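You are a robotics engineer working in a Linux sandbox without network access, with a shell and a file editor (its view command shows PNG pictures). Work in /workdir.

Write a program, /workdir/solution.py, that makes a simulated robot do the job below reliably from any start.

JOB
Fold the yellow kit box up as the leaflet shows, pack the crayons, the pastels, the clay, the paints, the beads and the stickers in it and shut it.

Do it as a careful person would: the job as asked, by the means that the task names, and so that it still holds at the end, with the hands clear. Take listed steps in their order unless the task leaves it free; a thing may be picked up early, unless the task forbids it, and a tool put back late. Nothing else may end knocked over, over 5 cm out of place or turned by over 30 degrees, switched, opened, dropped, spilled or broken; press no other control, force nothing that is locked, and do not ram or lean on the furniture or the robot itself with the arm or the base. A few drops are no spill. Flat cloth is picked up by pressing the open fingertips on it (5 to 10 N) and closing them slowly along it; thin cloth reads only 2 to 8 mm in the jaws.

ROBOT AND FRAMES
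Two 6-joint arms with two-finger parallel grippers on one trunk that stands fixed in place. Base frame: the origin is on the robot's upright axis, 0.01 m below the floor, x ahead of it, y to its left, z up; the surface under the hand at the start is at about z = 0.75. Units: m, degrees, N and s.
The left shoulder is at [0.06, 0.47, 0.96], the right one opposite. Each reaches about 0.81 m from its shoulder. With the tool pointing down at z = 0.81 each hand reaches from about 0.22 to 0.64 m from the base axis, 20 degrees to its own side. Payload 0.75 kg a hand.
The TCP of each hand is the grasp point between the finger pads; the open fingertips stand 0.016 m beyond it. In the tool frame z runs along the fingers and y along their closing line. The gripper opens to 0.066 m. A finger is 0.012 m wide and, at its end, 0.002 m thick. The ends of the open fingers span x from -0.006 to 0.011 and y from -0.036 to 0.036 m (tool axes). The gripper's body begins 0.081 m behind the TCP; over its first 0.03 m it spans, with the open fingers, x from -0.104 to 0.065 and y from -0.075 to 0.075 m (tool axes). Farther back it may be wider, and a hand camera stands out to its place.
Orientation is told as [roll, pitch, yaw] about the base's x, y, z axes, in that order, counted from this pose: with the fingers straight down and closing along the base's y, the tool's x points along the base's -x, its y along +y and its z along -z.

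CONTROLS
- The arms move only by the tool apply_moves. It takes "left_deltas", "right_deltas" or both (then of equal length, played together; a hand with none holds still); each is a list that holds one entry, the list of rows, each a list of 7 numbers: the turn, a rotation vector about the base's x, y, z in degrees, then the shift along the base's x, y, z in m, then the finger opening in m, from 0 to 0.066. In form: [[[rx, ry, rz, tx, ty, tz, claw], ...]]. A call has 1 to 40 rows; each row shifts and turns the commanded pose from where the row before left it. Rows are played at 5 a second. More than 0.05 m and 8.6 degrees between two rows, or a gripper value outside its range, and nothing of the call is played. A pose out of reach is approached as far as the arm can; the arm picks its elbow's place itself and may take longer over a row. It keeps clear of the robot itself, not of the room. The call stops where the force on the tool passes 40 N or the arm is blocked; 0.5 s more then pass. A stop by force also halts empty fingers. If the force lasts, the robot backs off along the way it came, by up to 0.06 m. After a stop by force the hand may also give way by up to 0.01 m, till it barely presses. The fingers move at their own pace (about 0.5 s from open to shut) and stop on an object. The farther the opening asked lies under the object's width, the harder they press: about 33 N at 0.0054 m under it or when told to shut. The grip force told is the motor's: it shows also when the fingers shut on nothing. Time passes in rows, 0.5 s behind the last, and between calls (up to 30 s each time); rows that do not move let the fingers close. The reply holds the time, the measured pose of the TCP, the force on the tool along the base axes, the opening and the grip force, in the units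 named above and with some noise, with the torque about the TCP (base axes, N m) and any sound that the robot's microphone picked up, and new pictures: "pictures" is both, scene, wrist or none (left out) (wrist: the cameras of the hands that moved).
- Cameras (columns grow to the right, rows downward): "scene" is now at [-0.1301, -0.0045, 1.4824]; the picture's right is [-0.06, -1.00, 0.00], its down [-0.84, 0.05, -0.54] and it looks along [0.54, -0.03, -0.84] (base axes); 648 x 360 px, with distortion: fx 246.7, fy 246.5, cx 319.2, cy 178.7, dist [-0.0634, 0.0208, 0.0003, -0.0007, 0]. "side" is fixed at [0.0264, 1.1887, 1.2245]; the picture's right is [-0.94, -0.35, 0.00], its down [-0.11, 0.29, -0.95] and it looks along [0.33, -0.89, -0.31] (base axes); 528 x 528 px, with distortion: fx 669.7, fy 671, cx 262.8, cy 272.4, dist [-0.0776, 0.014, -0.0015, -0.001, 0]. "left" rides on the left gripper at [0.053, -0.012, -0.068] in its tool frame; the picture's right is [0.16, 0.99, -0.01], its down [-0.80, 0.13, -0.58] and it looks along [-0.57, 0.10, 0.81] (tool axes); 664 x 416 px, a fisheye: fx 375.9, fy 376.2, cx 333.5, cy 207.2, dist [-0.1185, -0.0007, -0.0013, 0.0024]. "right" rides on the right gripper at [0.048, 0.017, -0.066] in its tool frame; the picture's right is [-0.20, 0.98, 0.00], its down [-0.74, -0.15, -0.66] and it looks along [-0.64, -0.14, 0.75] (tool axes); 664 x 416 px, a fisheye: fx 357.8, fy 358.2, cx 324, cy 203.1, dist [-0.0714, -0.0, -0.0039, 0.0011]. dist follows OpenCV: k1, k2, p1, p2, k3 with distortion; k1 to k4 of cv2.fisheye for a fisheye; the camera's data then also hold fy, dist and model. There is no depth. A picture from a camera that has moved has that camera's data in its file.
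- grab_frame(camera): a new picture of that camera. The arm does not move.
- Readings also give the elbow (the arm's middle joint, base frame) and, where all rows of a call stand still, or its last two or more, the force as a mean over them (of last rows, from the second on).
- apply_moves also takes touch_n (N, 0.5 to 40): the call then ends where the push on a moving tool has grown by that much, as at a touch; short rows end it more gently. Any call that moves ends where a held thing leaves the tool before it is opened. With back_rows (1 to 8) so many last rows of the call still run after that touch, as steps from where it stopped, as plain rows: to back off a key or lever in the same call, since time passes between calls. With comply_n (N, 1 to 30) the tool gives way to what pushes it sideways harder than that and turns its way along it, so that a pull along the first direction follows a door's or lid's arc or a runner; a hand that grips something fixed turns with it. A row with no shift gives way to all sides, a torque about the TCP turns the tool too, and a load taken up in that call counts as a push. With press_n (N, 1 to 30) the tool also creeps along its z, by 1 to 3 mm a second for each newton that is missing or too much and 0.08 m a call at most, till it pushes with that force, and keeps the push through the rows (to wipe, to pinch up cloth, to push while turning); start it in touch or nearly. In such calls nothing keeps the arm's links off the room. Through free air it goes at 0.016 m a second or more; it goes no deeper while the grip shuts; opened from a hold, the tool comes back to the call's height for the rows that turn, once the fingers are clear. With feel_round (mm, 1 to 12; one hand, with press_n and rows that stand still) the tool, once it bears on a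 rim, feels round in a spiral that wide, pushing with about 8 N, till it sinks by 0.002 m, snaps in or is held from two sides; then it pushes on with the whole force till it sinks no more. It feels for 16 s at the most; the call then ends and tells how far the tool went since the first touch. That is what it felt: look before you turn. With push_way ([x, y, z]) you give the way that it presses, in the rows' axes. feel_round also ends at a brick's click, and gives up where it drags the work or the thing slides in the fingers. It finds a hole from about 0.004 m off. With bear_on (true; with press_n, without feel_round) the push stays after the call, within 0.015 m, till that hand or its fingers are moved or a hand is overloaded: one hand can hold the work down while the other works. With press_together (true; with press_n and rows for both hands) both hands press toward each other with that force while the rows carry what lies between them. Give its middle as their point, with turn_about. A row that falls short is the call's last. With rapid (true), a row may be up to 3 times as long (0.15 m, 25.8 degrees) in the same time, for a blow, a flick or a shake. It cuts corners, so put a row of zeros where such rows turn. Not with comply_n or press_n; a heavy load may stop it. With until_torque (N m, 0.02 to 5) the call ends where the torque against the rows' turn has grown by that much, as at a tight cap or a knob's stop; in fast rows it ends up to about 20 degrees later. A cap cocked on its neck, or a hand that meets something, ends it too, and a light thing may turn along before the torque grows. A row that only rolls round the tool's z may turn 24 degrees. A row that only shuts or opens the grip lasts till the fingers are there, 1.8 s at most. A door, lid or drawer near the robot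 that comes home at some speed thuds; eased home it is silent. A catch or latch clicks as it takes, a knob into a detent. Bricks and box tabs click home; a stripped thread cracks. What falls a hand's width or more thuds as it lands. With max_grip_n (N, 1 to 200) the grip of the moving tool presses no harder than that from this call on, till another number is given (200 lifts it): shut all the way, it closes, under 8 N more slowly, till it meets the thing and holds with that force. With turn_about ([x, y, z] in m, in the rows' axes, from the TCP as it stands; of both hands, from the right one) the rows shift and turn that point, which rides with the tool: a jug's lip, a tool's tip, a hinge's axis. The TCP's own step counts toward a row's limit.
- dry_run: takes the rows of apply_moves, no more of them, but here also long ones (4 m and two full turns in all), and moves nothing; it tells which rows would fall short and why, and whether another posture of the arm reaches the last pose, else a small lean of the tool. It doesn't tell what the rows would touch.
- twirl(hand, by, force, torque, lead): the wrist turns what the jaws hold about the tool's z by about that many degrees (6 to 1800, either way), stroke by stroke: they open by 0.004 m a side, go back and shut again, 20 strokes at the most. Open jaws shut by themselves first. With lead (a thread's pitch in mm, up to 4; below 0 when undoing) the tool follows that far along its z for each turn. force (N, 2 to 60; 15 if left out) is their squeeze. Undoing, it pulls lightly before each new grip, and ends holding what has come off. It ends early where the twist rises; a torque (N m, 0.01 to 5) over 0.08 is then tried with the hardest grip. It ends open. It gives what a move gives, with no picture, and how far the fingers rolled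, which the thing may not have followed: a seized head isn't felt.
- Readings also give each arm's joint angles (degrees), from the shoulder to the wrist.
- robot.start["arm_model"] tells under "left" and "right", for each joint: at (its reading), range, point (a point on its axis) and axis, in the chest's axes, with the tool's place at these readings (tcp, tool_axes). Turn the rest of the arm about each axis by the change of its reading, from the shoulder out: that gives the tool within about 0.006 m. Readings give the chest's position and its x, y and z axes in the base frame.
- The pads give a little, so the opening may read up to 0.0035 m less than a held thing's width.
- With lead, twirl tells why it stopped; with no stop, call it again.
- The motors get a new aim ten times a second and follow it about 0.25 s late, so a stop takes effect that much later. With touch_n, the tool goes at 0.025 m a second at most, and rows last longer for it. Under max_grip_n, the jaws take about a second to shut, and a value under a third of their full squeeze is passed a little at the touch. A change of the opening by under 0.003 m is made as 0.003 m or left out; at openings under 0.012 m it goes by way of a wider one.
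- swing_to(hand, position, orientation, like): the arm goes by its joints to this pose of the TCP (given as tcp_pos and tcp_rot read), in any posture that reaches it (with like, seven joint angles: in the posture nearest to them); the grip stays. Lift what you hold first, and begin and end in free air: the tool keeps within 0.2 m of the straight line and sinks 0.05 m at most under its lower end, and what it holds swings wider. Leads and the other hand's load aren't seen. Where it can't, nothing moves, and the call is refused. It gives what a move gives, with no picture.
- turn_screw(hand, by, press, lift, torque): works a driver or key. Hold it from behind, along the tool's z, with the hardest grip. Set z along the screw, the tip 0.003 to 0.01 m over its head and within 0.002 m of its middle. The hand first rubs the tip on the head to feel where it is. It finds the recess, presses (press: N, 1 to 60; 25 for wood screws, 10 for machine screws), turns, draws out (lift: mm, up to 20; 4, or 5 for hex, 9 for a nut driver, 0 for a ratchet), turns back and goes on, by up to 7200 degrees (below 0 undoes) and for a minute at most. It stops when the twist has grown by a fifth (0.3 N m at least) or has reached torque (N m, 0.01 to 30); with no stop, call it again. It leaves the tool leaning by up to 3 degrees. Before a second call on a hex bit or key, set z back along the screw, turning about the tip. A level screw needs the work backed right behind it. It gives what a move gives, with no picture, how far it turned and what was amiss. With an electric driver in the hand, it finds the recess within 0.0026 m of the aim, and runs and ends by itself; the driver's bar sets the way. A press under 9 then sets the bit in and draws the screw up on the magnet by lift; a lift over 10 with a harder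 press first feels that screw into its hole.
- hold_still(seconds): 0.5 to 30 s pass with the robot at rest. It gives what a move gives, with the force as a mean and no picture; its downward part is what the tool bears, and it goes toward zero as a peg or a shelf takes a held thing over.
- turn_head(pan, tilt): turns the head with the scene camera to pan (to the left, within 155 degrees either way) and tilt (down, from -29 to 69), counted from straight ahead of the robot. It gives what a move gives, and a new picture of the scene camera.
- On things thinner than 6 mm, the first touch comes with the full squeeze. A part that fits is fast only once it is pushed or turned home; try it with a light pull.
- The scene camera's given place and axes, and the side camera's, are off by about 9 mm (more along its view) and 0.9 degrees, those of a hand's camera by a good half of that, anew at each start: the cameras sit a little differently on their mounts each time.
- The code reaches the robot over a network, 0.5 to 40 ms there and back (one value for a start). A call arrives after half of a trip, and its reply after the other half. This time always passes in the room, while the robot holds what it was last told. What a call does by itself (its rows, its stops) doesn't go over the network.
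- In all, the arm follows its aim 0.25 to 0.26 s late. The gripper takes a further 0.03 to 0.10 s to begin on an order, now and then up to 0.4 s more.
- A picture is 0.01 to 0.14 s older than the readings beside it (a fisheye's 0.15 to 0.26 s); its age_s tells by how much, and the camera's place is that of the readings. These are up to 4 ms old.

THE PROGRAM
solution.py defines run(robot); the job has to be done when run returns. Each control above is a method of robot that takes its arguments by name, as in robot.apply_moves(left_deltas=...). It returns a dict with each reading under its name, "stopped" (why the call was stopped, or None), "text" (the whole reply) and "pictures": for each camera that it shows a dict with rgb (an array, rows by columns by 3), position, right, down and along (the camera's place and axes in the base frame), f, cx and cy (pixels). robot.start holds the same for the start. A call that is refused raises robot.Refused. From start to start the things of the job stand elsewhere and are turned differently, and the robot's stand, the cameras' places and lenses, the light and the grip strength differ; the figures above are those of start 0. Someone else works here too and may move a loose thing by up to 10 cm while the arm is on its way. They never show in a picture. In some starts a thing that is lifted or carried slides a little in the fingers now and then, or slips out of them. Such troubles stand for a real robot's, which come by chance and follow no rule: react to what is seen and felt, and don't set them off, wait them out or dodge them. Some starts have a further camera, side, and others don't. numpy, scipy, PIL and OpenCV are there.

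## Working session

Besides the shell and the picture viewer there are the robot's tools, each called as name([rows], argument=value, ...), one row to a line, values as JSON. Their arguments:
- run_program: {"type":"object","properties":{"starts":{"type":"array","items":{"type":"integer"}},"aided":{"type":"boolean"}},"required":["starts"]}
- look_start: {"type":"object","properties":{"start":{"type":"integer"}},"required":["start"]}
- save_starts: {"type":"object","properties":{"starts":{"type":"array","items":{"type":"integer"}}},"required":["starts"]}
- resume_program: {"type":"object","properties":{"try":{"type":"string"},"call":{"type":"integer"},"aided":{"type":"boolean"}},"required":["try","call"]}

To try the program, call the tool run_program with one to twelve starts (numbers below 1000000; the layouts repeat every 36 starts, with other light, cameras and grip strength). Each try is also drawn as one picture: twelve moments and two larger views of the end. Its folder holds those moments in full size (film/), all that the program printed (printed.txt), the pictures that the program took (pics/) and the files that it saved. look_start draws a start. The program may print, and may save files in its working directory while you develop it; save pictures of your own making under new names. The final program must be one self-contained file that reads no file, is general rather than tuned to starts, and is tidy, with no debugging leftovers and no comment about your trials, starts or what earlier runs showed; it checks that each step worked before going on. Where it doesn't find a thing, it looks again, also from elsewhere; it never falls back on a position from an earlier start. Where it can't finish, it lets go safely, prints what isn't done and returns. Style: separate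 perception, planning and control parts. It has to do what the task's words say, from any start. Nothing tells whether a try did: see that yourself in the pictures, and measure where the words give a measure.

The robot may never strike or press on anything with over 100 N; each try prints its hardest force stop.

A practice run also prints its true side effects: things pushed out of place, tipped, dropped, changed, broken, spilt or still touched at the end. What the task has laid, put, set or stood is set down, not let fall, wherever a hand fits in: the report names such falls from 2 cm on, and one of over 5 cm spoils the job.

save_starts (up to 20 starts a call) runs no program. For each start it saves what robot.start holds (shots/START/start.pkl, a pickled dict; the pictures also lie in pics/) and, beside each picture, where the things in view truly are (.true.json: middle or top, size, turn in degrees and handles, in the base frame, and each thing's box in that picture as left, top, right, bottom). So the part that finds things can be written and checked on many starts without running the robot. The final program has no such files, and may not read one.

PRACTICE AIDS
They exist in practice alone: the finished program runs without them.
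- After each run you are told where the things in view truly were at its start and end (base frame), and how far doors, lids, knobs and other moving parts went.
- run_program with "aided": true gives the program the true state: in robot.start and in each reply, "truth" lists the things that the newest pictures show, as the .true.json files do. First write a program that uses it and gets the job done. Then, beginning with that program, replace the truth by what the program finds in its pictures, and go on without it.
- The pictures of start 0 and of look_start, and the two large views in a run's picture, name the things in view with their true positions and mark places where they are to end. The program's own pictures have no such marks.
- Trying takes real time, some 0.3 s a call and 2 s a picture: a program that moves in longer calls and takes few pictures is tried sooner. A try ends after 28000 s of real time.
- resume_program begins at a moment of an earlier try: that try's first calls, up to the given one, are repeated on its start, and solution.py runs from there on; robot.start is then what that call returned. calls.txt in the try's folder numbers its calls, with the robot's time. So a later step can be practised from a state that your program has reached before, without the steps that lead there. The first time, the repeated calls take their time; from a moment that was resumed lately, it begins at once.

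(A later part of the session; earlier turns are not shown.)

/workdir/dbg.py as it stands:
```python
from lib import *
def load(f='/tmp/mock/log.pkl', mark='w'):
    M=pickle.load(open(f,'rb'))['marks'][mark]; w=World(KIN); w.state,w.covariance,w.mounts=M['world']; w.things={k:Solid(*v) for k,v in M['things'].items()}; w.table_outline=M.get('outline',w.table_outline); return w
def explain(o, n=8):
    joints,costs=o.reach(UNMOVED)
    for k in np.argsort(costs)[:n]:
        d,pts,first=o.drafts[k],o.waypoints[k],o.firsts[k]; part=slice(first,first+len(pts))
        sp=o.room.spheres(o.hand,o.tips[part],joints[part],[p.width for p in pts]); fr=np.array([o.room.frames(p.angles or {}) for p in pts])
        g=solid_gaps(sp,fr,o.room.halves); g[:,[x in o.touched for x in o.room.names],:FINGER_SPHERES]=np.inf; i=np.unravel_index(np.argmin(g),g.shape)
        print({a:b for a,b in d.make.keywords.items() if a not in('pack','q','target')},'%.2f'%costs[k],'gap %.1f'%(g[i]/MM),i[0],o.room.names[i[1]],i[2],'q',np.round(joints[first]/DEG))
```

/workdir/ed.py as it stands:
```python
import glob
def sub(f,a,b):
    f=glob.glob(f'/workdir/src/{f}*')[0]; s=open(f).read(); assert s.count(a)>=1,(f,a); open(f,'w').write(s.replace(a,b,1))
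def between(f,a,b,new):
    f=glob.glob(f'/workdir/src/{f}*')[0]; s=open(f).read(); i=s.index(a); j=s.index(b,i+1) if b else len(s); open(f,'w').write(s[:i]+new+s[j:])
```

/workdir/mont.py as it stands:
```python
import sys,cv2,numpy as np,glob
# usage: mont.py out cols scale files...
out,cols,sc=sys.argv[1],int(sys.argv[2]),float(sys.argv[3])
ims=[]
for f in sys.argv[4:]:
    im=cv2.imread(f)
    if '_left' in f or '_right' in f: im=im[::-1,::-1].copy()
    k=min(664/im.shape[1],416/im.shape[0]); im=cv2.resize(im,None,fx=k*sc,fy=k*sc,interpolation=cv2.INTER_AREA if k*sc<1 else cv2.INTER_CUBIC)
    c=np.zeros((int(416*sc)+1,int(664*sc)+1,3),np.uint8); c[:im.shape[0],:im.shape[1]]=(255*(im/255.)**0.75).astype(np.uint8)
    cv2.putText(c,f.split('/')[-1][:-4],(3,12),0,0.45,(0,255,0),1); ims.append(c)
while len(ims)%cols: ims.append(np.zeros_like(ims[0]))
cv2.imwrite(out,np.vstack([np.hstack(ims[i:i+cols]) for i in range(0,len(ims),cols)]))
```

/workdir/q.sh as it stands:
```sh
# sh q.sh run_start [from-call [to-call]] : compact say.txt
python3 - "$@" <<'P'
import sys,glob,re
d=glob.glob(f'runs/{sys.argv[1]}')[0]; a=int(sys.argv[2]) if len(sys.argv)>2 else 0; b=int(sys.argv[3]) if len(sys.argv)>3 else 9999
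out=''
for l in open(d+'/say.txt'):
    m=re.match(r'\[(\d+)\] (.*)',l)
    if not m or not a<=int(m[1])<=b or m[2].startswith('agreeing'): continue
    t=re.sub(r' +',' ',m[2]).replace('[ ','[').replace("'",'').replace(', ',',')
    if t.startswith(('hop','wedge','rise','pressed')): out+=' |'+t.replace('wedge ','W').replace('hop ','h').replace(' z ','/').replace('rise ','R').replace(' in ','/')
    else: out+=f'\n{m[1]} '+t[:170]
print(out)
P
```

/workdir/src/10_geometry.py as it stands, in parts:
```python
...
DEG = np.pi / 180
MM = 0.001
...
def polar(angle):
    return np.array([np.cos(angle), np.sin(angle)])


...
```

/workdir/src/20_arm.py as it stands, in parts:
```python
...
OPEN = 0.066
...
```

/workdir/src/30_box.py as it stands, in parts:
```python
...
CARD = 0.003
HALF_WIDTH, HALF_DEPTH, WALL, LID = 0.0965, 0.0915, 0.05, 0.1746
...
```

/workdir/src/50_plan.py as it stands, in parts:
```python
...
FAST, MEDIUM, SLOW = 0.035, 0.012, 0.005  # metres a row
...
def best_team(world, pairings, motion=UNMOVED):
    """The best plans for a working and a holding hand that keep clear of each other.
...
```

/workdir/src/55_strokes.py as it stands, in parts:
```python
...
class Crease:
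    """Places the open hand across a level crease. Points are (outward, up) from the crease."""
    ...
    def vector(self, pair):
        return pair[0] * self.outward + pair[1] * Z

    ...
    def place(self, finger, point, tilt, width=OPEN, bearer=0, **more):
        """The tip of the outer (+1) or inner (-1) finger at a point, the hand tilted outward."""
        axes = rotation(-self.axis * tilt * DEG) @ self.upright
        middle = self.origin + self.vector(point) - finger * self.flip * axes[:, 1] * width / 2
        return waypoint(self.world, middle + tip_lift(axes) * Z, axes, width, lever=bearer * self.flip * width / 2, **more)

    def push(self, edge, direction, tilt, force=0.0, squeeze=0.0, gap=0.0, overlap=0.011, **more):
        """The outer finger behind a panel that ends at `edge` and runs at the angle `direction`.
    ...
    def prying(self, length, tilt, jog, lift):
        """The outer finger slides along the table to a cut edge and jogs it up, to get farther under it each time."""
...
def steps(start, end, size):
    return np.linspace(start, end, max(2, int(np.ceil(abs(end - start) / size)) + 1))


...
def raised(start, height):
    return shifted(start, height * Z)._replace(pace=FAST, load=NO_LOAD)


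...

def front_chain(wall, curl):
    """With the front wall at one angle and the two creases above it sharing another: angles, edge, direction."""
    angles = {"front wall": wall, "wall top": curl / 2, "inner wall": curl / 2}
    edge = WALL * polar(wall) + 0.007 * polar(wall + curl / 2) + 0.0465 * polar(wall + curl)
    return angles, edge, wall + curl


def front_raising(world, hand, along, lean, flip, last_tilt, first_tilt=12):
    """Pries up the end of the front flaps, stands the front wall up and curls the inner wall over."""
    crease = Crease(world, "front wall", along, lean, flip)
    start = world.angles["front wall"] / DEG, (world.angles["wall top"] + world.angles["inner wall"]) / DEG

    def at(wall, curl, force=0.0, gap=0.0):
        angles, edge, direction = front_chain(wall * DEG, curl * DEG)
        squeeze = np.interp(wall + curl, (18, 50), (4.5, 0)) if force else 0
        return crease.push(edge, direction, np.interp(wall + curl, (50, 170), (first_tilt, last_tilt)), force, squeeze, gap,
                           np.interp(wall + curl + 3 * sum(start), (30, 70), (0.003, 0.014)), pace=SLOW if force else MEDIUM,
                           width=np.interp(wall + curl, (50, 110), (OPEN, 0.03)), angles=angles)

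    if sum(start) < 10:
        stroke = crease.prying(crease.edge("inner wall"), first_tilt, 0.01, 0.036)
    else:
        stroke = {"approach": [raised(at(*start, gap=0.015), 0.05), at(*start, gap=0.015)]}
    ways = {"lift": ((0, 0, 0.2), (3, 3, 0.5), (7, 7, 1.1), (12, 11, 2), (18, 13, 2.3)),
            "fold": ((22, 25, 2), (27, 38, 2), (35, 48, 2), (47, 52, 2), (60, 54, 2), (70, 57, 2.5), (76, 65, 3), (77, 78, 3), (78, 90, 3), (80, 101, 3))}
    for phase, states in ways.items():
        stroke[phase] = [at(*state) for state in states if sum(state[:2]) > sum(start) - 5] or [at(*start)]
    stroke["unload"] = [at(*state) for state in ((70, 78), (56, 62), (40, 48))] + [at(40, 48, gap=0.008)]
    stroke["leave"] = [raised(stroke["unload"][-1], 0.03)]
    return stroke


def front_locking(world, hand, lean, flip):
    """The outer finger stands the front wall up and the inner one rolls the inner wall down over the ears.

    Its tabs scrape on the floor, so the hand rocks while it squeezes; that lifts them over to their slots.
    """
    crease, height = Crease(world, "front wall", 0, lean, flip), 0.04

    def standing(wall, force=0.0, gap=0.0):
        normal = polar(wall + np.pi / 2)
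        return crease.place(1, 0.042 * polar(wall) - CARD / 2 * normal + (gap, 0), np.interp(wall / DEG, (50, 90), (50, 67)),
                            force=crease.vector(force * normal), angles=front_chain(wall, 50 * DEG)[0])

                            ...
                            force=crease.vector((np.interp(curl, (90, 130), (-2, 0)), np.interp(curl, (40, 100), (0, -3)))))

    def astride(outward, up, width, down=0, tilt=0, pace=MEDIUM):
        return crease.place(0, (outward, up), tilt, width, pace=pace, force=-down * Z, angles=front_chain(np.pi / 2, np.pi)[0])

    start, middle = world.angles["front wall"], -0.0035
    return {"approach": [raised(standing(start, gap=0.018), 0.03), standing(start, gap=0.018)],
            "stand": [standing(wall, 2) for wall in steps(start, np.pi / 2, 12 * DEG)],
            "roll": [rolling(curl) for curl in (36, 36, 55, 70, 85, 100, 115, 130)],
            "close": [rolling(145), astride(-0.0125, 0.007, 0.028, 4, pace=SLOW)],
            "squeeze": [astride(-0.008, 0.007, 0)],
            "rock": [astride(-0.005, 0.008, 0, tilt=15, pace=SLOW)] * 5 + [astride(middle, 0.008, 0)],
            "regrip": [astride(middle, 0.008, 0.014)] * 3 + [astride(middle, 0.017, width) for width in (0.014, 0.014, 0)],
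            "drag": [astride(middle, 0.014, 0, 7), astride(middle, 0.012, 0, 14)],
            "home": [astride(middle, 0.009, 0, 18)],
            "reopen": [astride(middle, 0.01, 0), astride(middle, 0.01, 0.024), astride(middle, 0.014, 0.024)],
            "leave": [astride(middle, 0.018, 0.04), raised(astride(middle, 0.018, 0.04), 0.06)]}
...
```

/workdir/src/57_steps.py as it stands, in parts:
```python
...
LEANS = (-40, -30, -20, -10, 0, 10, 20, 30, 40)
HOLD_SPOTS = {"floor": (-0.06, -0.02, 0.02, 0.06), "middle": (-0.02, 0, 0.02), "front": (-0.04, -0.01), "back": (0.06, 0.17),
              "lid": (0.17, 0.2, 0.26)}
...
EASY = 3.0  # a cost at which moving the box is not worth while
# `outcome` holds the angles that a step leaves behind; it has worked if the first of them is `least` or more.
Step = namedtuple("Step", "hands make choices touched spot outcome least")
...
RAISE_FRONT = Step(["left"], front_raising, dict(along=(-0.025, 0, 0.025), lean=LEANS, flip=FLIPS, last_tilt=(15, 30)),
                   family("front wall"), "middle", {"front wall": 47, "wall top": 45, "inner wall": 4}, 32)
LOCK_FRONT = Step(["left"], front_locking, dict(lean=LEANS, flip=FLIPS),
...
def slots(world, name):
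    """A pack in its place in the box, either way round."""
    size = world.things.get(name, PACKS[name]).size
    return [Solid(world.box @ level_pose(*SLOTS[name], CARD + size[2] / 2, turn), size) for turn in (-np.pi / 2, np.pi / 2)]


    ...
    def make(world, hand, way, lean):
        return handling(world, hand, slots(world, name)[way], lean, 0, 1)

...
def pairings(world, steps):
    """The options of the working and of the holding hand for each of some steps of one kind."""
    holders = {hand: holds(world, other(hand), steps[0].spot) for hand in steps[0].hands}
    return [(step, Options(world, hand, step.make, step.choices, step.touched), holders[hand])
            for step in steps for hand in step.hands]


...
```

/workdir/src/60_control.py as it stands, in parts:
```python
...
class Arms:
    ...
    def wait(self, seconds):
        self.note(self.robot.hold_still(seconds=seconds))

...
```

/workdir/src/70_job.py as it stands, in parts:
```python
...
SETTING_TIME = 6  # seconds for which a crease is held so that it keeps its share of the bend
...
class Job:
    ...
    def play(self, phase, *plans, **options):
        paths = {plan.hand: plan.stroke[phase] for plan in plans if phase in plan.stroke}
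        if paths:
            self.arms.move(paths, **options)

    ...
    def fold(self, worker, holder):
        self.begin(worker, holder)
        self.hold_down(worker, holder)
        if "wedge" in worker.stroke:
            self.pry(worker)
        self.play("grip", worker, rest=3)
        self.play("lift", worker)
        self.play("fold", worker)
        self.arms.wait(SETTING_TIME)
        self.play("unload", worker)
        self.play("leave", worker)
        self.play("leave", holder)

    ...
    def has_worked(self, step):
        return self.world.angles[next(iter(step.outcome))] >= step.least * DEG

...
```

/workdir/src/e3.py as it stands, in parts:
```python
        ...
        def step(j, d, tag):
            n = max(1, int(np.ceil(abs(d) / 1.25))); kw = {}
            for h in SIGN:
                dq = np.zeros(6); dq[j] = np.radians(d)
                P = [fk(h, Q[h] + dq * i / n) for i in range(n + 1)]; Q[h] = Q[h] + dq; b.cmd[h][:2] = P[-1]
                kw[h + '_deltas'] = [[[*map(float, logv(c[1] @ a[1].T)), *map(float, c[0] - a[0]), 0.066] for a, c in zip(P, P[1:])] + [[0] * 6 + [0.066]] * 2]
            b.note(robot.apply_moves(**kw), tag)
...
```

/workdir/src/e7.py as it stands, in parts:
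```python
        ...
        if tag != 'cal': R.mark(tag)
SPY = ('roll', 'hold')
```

```bash
cd /workdir; sh q.sh 062_start41; for s in 57 22; do echo "# $s"; sh q.sh 062_start$s | sed -n '/mark e /,$p' | sed 's/ [lr]be=[-0-9./nan]*//g; s/ [lr]s=[-0-9./nan]*//g' | cut -c1-150; done; echo "# 32"; sh q.sh 062_start32 | sed -n '/mark f2 /,$p' | cut -c1-190
```

```text
6 Traceback <lambda>:2408 calibrated:2403 calibrate:1983 note_room:1996 find_table:875 _amax:43 ValueError(zero-size array to reduction operation maximum which has no ident
# 57
148 == mark e t 323.3
148 plan front_rai l 0.04 [0.025,0,1,30] r 0.43 [0.0,0.02,28,25,180] |h1.0/0.6 |W0.2/0.0 |R9.1/0.4 |h1.0/-0.5 |W0.1/0.6
178 seen err 1.9 -0.7 -0.0 fw=46/52 wt=40/34 iw=9/2
178 == mark f1 t 390.5
178 plan front_loc l 0.06 [0,1] r 0.36 [0.0,0.06,28,25,180]
188 roll l at [-0.9 -73. 39.8] miss [-0.9 2.8 5.7] push [-1.5 0.4 -8.6] F [10 -5 10] w 34
189 roll TRUE fw=90.8 iw=75.0 lfe=93.8 rfe=93.8 wt=46.8
224 FAILED the tabs do not click home
231 seen err 1.8 1.1 0.1 fw=52/52 wt=40/35 iw=58/72 rfe=82/84 lfe=83/84
231 plan front_loc l 0.06 [0,1] r 0.36 [0.0,0.06,28,25,180]
239 roll l at [0.8 -76.9 34. ] miss [0.8 -1.1 -0.1] push [-0.6 0.4 -3.4] F [7 -2 4] w 36
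240 roll TRUE fw=87.8 iw=91.7 lfe=89.3 rfe=89.3 wt=40.9
275 FAILED the tabs do not click home
282 seen err 1.6 1.0 0.1 fw=53/52 wt=41/35 iw=63/72 rfe=82/84 lfe=83/84
282 plan front_loc l 0.06 [0,1] r 0.36 [0.0,0.06,28,25,180]
291 roll l at [-0.7 -76.8 34.4] miss [-0.7 -1. 0.3] push [-0.4 0.5 -3.7] F [9 -4 3] w 35
292 roll TRUE fw=87.9 iw=91.3 lfe=89.3 rfe=89.3 wt=41.1
327 FAILED the tabs do not click home
334 seen err 2.0 1.1 0.2 fw=52/52 wt=42/35 iw=58/73 rfe=82/84 lfe=83/84
334 plan front_loc l 0.06 [0,1] r 0.36 [0.0,0.06,28,25,180]
344 roll l at [-3.9 -73.4 51.7] miss [-3.9 2.4 17.6] push [-3.3 1.4 -18.8] F [16 -6 24] w 34
345 roll TRUE fw=90.6 iw=72.5 lfe=92.3 rfe=92.0 wt=34.0
345 FAILED the inner wall does not roll over
352 seen err 0.8 1.3 0.3 fw=52/52 wt=38/35 iw=66/72 rfe=82/83 lfe=83/83
352 Traceback run:2355 experiment:2414 fold_box:2256 work_off:2197 Failure(the front wall does not stay folded)
# 22
149 == mark e t 347.5
149 plan front_rai l 0.03 [0,0,1,30] r 0.50 [0.0,0.02,28,-25,180] |h-0.6/-0.6 |W-0.6/-0.0 |R7.9/-0.4 |h-2.8/-0.8 |W-0.2/0.0
176 seen err 1.9 0.6 -0.1 fw=56/57 wt=12/10 iw=1/2
176 == mark f1 t 406.8
176 plan front_loc l 0.06 [0,1] r 0.36 [0.0,0.06,28,25,180]
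186 roll l at [-2.7 -58.1 56.5] miss [-2.7 17.7 22.4] push [-3.1 -2.1 -24.4] F [18 2 33] w 46
187 roll TRUE fw=97.1 iw=4.0 lfe=125.0 rfe=131.3 wt=59.0
187 FAILED the inner wall does not roll over
194 seen err 2.1 0.5 -0.0 fw=58/57 wt=17/27 iw=11/1 rfe=87/91 lfe=77/78
194 plan front_loc l 0.06 [0,1] r 0.36 [0.0,0.06,28,25,180]
203 ! stopped in row 33 (left hand): FORCE at 40 N (the readings are from af
203 FAILED stopped in row 33 (left hand): the force on the tool passed its limit at 40 N (t
210 seen err 2.1 1.8 -0.3 fw=56/57 wt=37/29 iw=8/17 rfe=88/91 lfe=82/83
210 plan front_loc l 0.06 [0,1] r 0.36 [0.0,0.06,28,25,180]
219 roll l at [-1.8 -76.4 36.8] miss [-1.8 -0.7 2.8] push [-0.9 0.5 -6.6] F [5 -2 11] w 35
220 roll TRUE fw=90.7 iw=85.9 lfe=93.1 rfe=93.1 wt=41.7
232 ! stopped in row 9 (left hand): the held thing left the tool; the comman
237 ! stopped in row 9 (left hand): the held thing left the tool; the comman
242 ! stopped in row 9 (left hand): the held thing left the tool; the comman
249 FAILED the tabs do not click home
256 seen err 1.6 1.1 -0.1 fw=56/58 wt=37/27 iw=67/77 rfe=88/89 lfe=83/85
256 plan front_loc l 0.06 [0,1] r 0.37 [0.0,0.06,28,25,180]
263 roll l at [2.1 -78.2 30.2] miss [2.1 -2.4 -3.9] push [-0.1 0.5 0.6] F [7 -2 5] w 34
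264 roll TRUE fw=88.3 iw=97.9 lfe=89.4 rfe=90.7 wt=40.9
269 ! stopped in row 9 (left hand): the held thing left the tool; the comman
278 ! stopped in row 9 (left hand): the held thing left the tool; the comman
283 ! stopped in row 9 (left hand): the held thing left the tool; the comman
287 FAILED the tabs do not click home
294 seen err 1.6 0.4 -0.2 fw=54/55 wt=39/26 iw=62/78 rfe=88/89 lfe=82/85
294 Traceback run:2355 experiment:2414 fold_box:2256 work_off:2197 Failure(the front wall does not stay folded)
# 32
211 == mark f2 t 507.7
211 plan ear_foldi r 0.97 [right back ear,30,-25,1] l 0.35 [0.0,-0.01,15,-50,180]
227 seen err 1.4 1.2 -0.2 rbe=66/nan
227 plan dragging l 0.04 [right side,0,0,-1]
238 seen err -0.3 -0.1 -0.7
238 plan ear_foldi r 0.80 [left back ear,30,75,-1] l 1.22 [0.0,-0.01,28,50,180]
253 seen err -0.3 0.9 -0.6 lbe=68/76
253 == mark b t 618.3
253 plan dragging l 0.05 [right side,0,0,-1]
268 seen err -0.0 0.5 -0.7 lbe=67/76
268 plan flap_fold r 0.05 [lid flap,-0.05,0,-1,20] l 0.44 [0.0,0.17,28,25,0] |h-3.4/-0.9 |h-3.6/-2.0 |h-1.4/-2.7 |W1.7/0.9 |R3.1/1.8 |h-0.7/-1.1 |W-0.4/-0.4 |h-1.0/-1.3 |W0.6/0.1
306 seen err 0.0 0.4 -0.6 lf=51/48 lbe=67/76
306 plan flap_fold r 0.24 [left lid wing,0.025,10,1,20] l 0.47 [0.0,0.17,28,25,0] |h-2.3/-1.1 |W1.2/0.2 |R2.8/2.3 |h-2.6/-1.2 |W0.7/0.6 |h-2.6/-0.8 |W3.1/1.7
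340 seen err 0.4 0.8 -0.4 llw=101/101
340 plan dragging l 0.05 [right side,0.05,0,-1]
351 seen err 1.6 1.5 0.0 lbe=67/76
351 plan flap_fold r 0.47 [right lid wing,0.025,30,-1,20] l 0.77 [0.0,0.2,28,-25,180] |h-0.7/1.0 |W4.9/0.5 |R3.0/5.2 |h-0.9/0.2 |W-0.1/-0.5 |h-1.0/0.6 |W0.5/0.1
388 seen err 0.4 0.4 0.2 rlw=99/99
388 == mark w t 911.5
388 plan dragging l 0.04 [right side,0.05,0,-1]
399 seen err 0.7 -0.1 0.2
404 pack crayons err [-111.8 -47. 2.4] turn -29 w 57 in box [-12.1 -331.5 7.6]
404 plan handling l 0.60 [-12,24,1]
410 FAILED the fingers have missed the pack
417 pack crayons err [-112.4 -47.3 2.6] turn -30 w 58 in box [-12.1 -331.5 7.6]
417 plan handling l 0.62 [-12,24,1]
422 FAILED the fingers have missed the pack
429 pack crayons err [-112.7 -47.4 2.6] turn -30 w 58 in box [-12.1 -331.5 7.6]
429 plan handling l 0.64 [-12,24,1]
433 FAILED the fingers have missed the pack
440 pack crayons err [-112.7 -47. 2.5] turn -30 w 58 in box [-12.1 -331.5 7.6]
440 plan handling l 0.64 [-12,24,1]
444 FAILED the fingers have missed the pack
451 pack crayons err [-109.9 -47.5 2.5] turn -26 w 58 in box [-12.1 -331.5 7.6]
451 plan handling l 0.57 [-12,24,1]
458 FAILED the fingers have missed the pack
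465 pack crayons err [-112. -47.3 2.5] turn -30 w 58 in box [-12.1 -331.5 7.6]
465 plan handling l 0.61 [-12,24,1]
469 FAILED the fingers have missed the pack
476 pack crayons err [-110.5 -47.7 2.5] turn -27 w 58 in box [-12.1 -331.5 7.6]
476 plan handling l 0.57 [-12,24,1]
481 FAILED the fingers have missed the pack
488 pack crayons err [-112.3 -47.5 2.6] turn -29 w 58 in box [-12.1 -331.5 7.6]
488 plan handling l 0.62 [-12,24,1]
493 FAILED the fingers have missed the pack
500 pack crayons err [-112.5 -47.7 2.6] turn -30 w 58 in box [-12.1 -331.5 7.6]
500 plan handling l 0.63 [-12,24,1]
505 FAILED the fingers have missed the pack
512 pack crayons err [-111.7 -47.7 2.5] turn -29 w 58 in box [-12.1 -331.5 7.6]
512 Traceback run:2355 experiment:2414 pack_box:2266 pack:2252 Failure(the crayons cannot be brought into the box)
```

```bash
cd /workdir && python3 mont.py v/m.png 2 0.8 runs/062_start41/pics/*scene*.png | tail -1; ls runs/062_start41/pics
```

```text
000_left.json
000_left.png
000_right.json
000_right.png
000_scene.json
000_scene.png
000_side.json
000_side.png
001_left.json
001_left.png
002_right.json
002_right.png
003_left.json
003_left.png
004_right.json
004_right.png
006_scene.json
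006_scene.png
```

View /workdir/v/m.png

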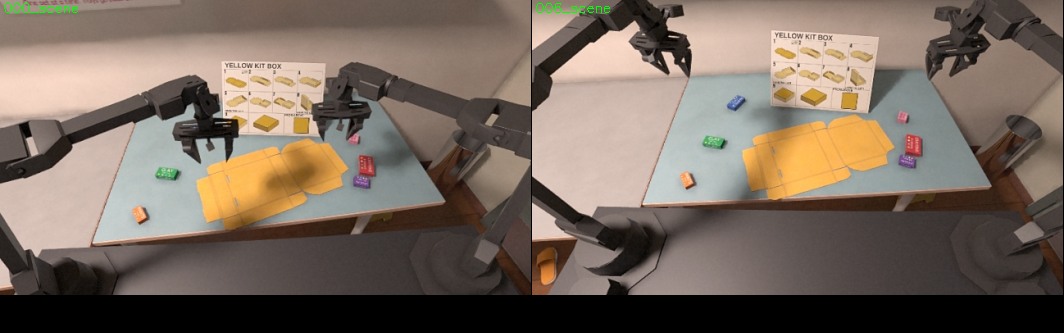

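```bash
cd /workdir && cp -r src src_bak_062
cat > /tmp/p.py <<'E'
import sys; sys.path.insert(0,'/workdir')
from ed import *
between('55','def front_chain','def front_locking','''def front_chain(wall, curl):
    """With the front wall at one angle and the two creases above it sharing another: angles, edge, direction."""
    top = min(curl, np.pi / 2)
    edge = WALL * polar(wall) + 0.007 * polar(wall + top) + 0.0465 * polar(wall + curl)
    return {"front wall": wall, "wall top": top, "inner wall": curl - top}, edge, wall + curl


def front_raising(world, hand, along, lean, flip, last_tilt, first_tilt=12):
    """Pries up the end of the front flaps, nips the crease at the front wall's top and raises that wall.

    That crease has to be the first of the two up there to give, or the tabs will not reach their slots.
    """
    crease = Crease(world, "front wall", along, lean, flip)
    first_wall, first_curl = world.angles["front wall"] / DEG, (world.angles["wall top"] + world.angles["inner wall"]) / DEG

    def at(wall, curl, force=0.0, gap=0.0):
        angles, edge, direction = front_chain(wall * DEG, curl * DEG)
        squeeze = np.interp(wall + curl, (18, 50), (4.5, 0)) if force else 0
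        return crease.push(edge, direction, np.interp(wall + curl, (100, 150), (first_tilt, last_tilt)), force, squeeze, gap,
                           np.interp(wall + curl + 3 * (first_wall + first_curl), (30, 90), (0.003, 0.02)),
                           pace=SLOW if force else MEDIUM, width=np.interp(wall + curl, (45, 70), (OPEN, 0.034)), angles=angles)

    def nipping(wall, direction, share=1.0):
        angles, edge, _ = front_chain(wall * DEG, (direction - wall) * DEG)
        point = 0.032 * polar(wall * DEG) + CARD / 2 * polar((wall + 90) * DEG)
        force = 9 * polar((wall - 90) * DEG) + 3.5 * polar((direction + 90) * DEG)
        return crease.place(-1, point, 82 - direction, (edge - point) @ polar((direction - 87.6) * DEG) + CARD / 2,
                            pace=SLOW if share else MEDIUM, force=crease.vector(share * force), angles=angles)

    if first_wall + first_curl < 10:
        stroke = crease.prying(crease.edge("inner wall"), first_tilt, 0.01, 0.036)
    else:
        behind = at(first_wall, first_curl, gap=0.015)
        stroke = {"approach": [raised(behind, 0.05), behind]}
    if first_curl < 45:
        states = ((0, 0, 0.2), (3, 3, 0.5), (7, 7, 1.1), (12, 11, 2), (18, 13, 2.3), (30, 12, 2), (42, 10, 2), (54, 8, 1.7), (65, 8, 1.5))
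        top = max(65 - first_curl, first_wall)
        stroke["lift"] = [at(min(first_wall + wall, top), first_curl + curl, force) for wall, curl, force in states]
        stroke["nip"] = [nipping(top - 3, top + first_curl + 5, 0),
                         *(nipping(*state) for state in np.linspace((top - 12, top + first_curl + 12), (6, 105), 5))]
    stroke["fold"] = [at(wall, 66, 2.5) for wall in steps(35, 85, 10)]
    if "nip" in stroke:
        stroke["fold"][:0] = nipping(14, 95, 0), at(22, 62)
    stroke["unload"] = [at(70, 62), at(55, 58), at(42, 55, gap=0.008)]
    stroke["leave"] = [raised(stroke["unload"][-1], 0.035)]
    return stroke


''')
sub('55','front_chain(wall, 50 * DEG)[0]','front_chain(wall, 58 * DEG)[0]')
sub('55','(36, 36, 55, 70, 85, 100, 115, 130)','(36, 36, 52, 66, 80, 96, 112, 128)')
sub('57','"middle": (-0.02, 0, 0.02)','"middle": (0, 0.02, 0.04)')
sub('57','{"front wall": 47, "wall top": 45, "inner wall": 4}, 32)','{"front wall": 49, "wall top": 56, "inner wall": 3}, (32, 40))')
sub('57','it has worked if the first of them is `least` or more','it has worked if the first of them have come up to those in `least`')
sub('70','''        return self.world.angles[next(iter(step.outcome))] >= step.least * DEG''','''        return all(self.world.angles[name] >= least * DEG for name, least in zip(step.outcome, np.atleast_1d(step.least)))''')
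sub('70','''        self.play("fold", worker)
        self.arms.wait(SETTING_TIME)
''','''        for phase in ("nip", "fold"):
            if phase in worker.stroke:
                self.play(phase, worker)
                self.arms.wait(SETTING_TIME)
''')
sub('e7',"SPY = ('roll', 'hold')","SPY = ('nip', 'roll', 'hold')")
E
python3 /tmp/p.py && cat > d1.py <<'E'
from dbg import *
for f in sorted(glob.glob('runs/06[12]*/log.pkl')):
    try: w=load(f,'e')
    except KeyError: continue
    t=best_team(w,pairings(w,[RAISE_FRONT]))
    print(f[5:16],'%.2f'%t.cost,*([(round(float(p.cost),2),list(p.make.keywords.values())) for p in t[2:]] if t.step else []))
print([round(p.width/MM) for p in t.worker.stroke['nip']])
E
python3 d1.py; sh q.sh 062_start47 | sed -n '/mark w /,$p' | head -22 | cut -c1-120;  sh q.sh 062_start2 | sed -n '/mark p /,$p' | cut -c1-150
```

```text
061_start0/ 2.08 (1.49, [0, 0, 1, 15]) (0.58, [0.0, 0.04, 38, 25, 180])
061_start11 1.93 (1.38, [0, 0, 1, 15]) (0.36, [0.0, 0.04, 28, -25, 180])
061_start3/ 3.18 (2.9, [0, 10, -1, 30]) (0.19, [0.0, 0.04, 15, 50, 180])
061_start4/ 2.18 (1.58, [0, 0, 1, 15]) (0.36, [0.0, 0.04, 28, 25, 180])
062_start2/ 2.97 (2.11, [0, -10, 1, 15]) (0.83, [0.0, 0.04, 38, 25, 180])
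062_start22 2.01 (1.38, [0, 0, 1, 30]) (0.4, [0.0, 0.04, 28, -25, 180])
062_start32 1.81 (1.44, [0, 0, 1, 15]) (0.37, [0.0, 0.04, 28, 25, 180])
062_start47 2.19 (1.64, [0, 0, 1, 30]) (0.3, [0.0, 0.04, 15, -25, 180])
062_start57 2.01 (1.4, [0, 0, 1, 15]) (0.61, [0.0, 0.04, 38, 25, 180])
[8, 13, 18, 21, 22, 22]
363 == mark w t 818.1
363 plan dragging l 0.13 [left side,-0.05,0,1]
376 seen err 0.8 -2.3 0.4 rbe=90/82
381 pack crayons err [-1. -1.5 -0.1] turn -3 w 49 in box [52. -260. 8.6]
381 plan handling l 0.54 [12,0,-1]
405 pack crayons False True
412 seen err 0.8 -1.9 0.5 rbe=90/82
423 seen err 0.8 -2.5 0.5 rbe=90/82
434 seen err 0.4 -0.6 0.4 lbe=85/76
445 seen err 0.7 -2.2 0.5 rbe=90/82
456 seen err 0.2 -0.7 0.4 lbe=85/76
467 seen err 0.9 -1.9 0.3 rbe=90/82
478 seen err 0.6 -1.4 0.3 rbe=90/82
489 seen err 0.8 -1.8 0.3 rbe=90/82
500 seen err 0.2 -0.7 0.3 lbe=86/76
504 Traceback run:2355 experiment:2414 pack_box:2266 pack:2252 Failure(the crayons cannot be brought into the box)
582 == mark p t 1252.7
582 plan dragging l 0.20 [left side,-0.05,-18,1]
594 seen err 1.2 -0.6 0.1 lf=37/48 lbe=84/77
594 plan lid_lifti r 0.07 [left lid wing,0.025,35,1] l 0.66 [0.04,30,1]
611 seen err 1.4 -0.3 0.0 bw=12/3 l=-0/12 lf=37/48 lbe=84/77
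611 plan lid_swing r 0.96 [-0.02,-10,-1,45] l 0.66 [0.04,30,1]
625 seen err 21.0 26.6 17.2 bw=91/4 l=70/nan lbe=83/77
633 hold l at [0.3 -68.9 71.1] miss [0.3 0.4 2.6] push [0.1 1.5 -2.7] F [2 -9 3] w 30
634 hold TRUE fw=89.5 iw=97.5 l=18.6 lbe=77.0 llw=99.5 rs=88.9 wt=81.6 |pressed -3.0
645 seen err 9.6 209.3 20.3 bw=86/1 l=82/14 lf=87/45 lbe=83/77 llw=105/90
645 plan lid_press r 0.13 [10,30,0] l 0.00 [array([-0.3,0.1,1.4,0. ,1.5,0. ])] |pressed -1.0
657 seen err 9.3 190.6 18.3 bw=87/1 l=84/14 lf=87/45 lbe=83/77 llw=105/90
657 plan lid_press r 0.09 [10,0,0] l 0.00 [array([-0.3,0.1,1.4,0. ,1.5,0. ])] |pressed -2.0
669 seen err 7.8 189.1 16.8 bw=88/1 l=85/14 lf=87/45 lbe=83/77 llw=105/90
669 plan lid_press r 0.08 [10,0,0] l 0.00 [array([-0.3,0.1,1.4,0. ,1.5,0. ])] |pressed -3.1
681 seen err 6.2 186.9 14.8 bw=88/1 l=85/14 lf=87/45 lbe=83/77 llw=105/90
681 plan lid_press r 0.08 [10,0,0] l 0.00 [array([-0.3,0.1,1.4,0. ,1.5,0. ])] |pressed -3.1
691 seen err 3.9 184.4 22.5 bw=88/1 l=85/14 lf=87/45 lbe=83/77 llw=105/90
691 plan lid_press r 0.08 [10,0,0] l 0.00 [array([-0.3,0.1,1.4,0. ,1.5,0. ])] |pressed -2.9
702 seen err 8.6 191.7 19.3 bw=89/1 l=86/14 lf=87/45 lbe=83/77 llw=105/90
702 Traceback run:2355 experiment:2414 shut_box:2278 Failure(the lid does not stay shut)
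```

save_starts(starts=[40,41,42,43,44,45,46,47,48,49,50,51,52,53,54,55,56,57,58,59])

```text
shots/40: start.pkl, pics/000_scene.true.json, pics/000_right.true.json, pics/000_left.true.json, pics/000_side.true.json
shots/41: start.pkl, pics/000_scene.true.json, pics/000_right.true.json, pics/000_left.true.json, pics/000_side.true.json
shots/42: start.pkl, pics/000_scene.true.json, pics/000_right.true.json, pics/000_left.true.json, pics/000_side.true.json
shots/43: start.pkl, pics/000_scene.true.json, pics/000_right.true.json, pics/000_left.true.json, pics/000_side.true.json
shots/44: start.pkl, pics/000_scene.true.json, pics/000_right.true.json, pics/000_left.true.json, pics/000_side.true.json
shots/45: start.pkl, pics/000_scene.true.json, pics/000_right.true.json, pics/000_left.true.json, pics/000_side.true.json
shots/46: start.pkl, pics/000_scene.true.json, pics/000_right.true.json, pics/000_left.true.json, pics/000_side.true.json
shots/47: start.pkl, pics/000_scene.true.json, pics/000_right.true.json, pics/000_left.true.json, pics/000_side.true.json
shots/48: start.pkl, pics/000_scene.true.json, pics/000_right.true.json, pics/000_left.true.json, pics/000_side.true.json
shots/49: start.pkl, pics/000_scene.true.json, pics/000_right.true.json, pics/000_left.true.json, pics/000_side.true.json
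shots/50: start.pkl, pics/000_scene.true.json, pics/000_right.true.json, pics/000_left.true.json, pics/000_side.true.json
shots/51: start.pkl, pics/000_scene.true.json, pics/000_right.true.json, pics/000_left.true.json, pics/000_side.true.json
shots/52: start.pkl, pics/000_scene.true.json, pics/000_right.true.json, pics/000_left.true.json, pics/000_side.true.json
shots/53: start.pkl, pics/000_scene.true.json, pics/000_right.true.json, pics/000_left.true.json, pics/000_side.true.json
shots/54: start.pkl, pics/000_scene.true.json, pics/000_right.true.json, pics/000_left.true.json, pics/000_side.true.json
shots/55: start.pkl, pics/000_scene.true.json, pics/000_right.true.json, pics/000_left.true.json, pics/000_side.true.json
shots/56: start.pkl, pics/000_scene.true.json, pics/000_right.true.json, pics/000_left.true.json, pics/000_side.true.json
shots/57: start.pkl, pics/000_scene.true.json, pics/000_right.true.json, pics/000_left.true.json, pics/000_side.true.json
shots/58: start.pkl, pics/000_scene.true.json, pics/000_right.true.json, pics/000_left.true.json, pics/000_side.true.json
shots/59: start.pkl, pics/000_scene.true.json, pics/000_right.true.json, pics/000_left.true.json, pics/000_side.true.json
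```

```bash
cd /workdir && wc -l src/*.py *.py
```

```text
   111 src/10_geometry.py
   109 src/20_arm.py
    80 src/30_box.py
   182 src/40_vision.py
   213 src/45_estimate.py
    84 src/46_locate.py
   116 src/47_things.py
   193 src/50_plan.py
   386 src/55_strokes.py
   223 src/57_steps.py
   199 src/60_control.py
   121 src/65_watch.py
   295 src/70_job.py
    38 src/base0.py
   108 src/devwrap.py
    30 src/e1.py
    25 src/e10.py
    19 src/e11.py
    10 src/e12.py
    22 src/e13.py
    15 src/e14.py
     3 src/e15.py
    41 src/e2.py
    18 src/e3.py
    22 src/e4.py
    21 src/e5.py
    14 src/e6.py
    11 src/e7.py
    17 src/e8.py
    27 src/e9.py
    27 src/kin0.py
    12 build.py
    10 calls.py
     7 d1.py
    13 d2.py
    10 dbg.py
    43 dev.py
     5 ed.py
     9 f2.py
    51 fing.py
    46 fitkin.py
    29 fitkin2.py
    37 fitservo.py
    66 flat.py
    25 fmap.py
    12 force.py
    13 fs.py
    20 geo0.py
    25 lay.py
    17 lib.py
    45 mock.py
    12 mont.py
    29 pk.py
    18 plot.py
  2416 solution.py
    32 study.py
    36 sv.py
    18 t1.py
     9 t10.py
    14 t11.py
    26 t12.py
    11 t13.py
    15 t2.py
    14 t3.py
    14 t4.py
    12 t5.py
    15 t6.py
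    11 t7.py
     8 t8.py
    15 t9.py
  6000 total
```

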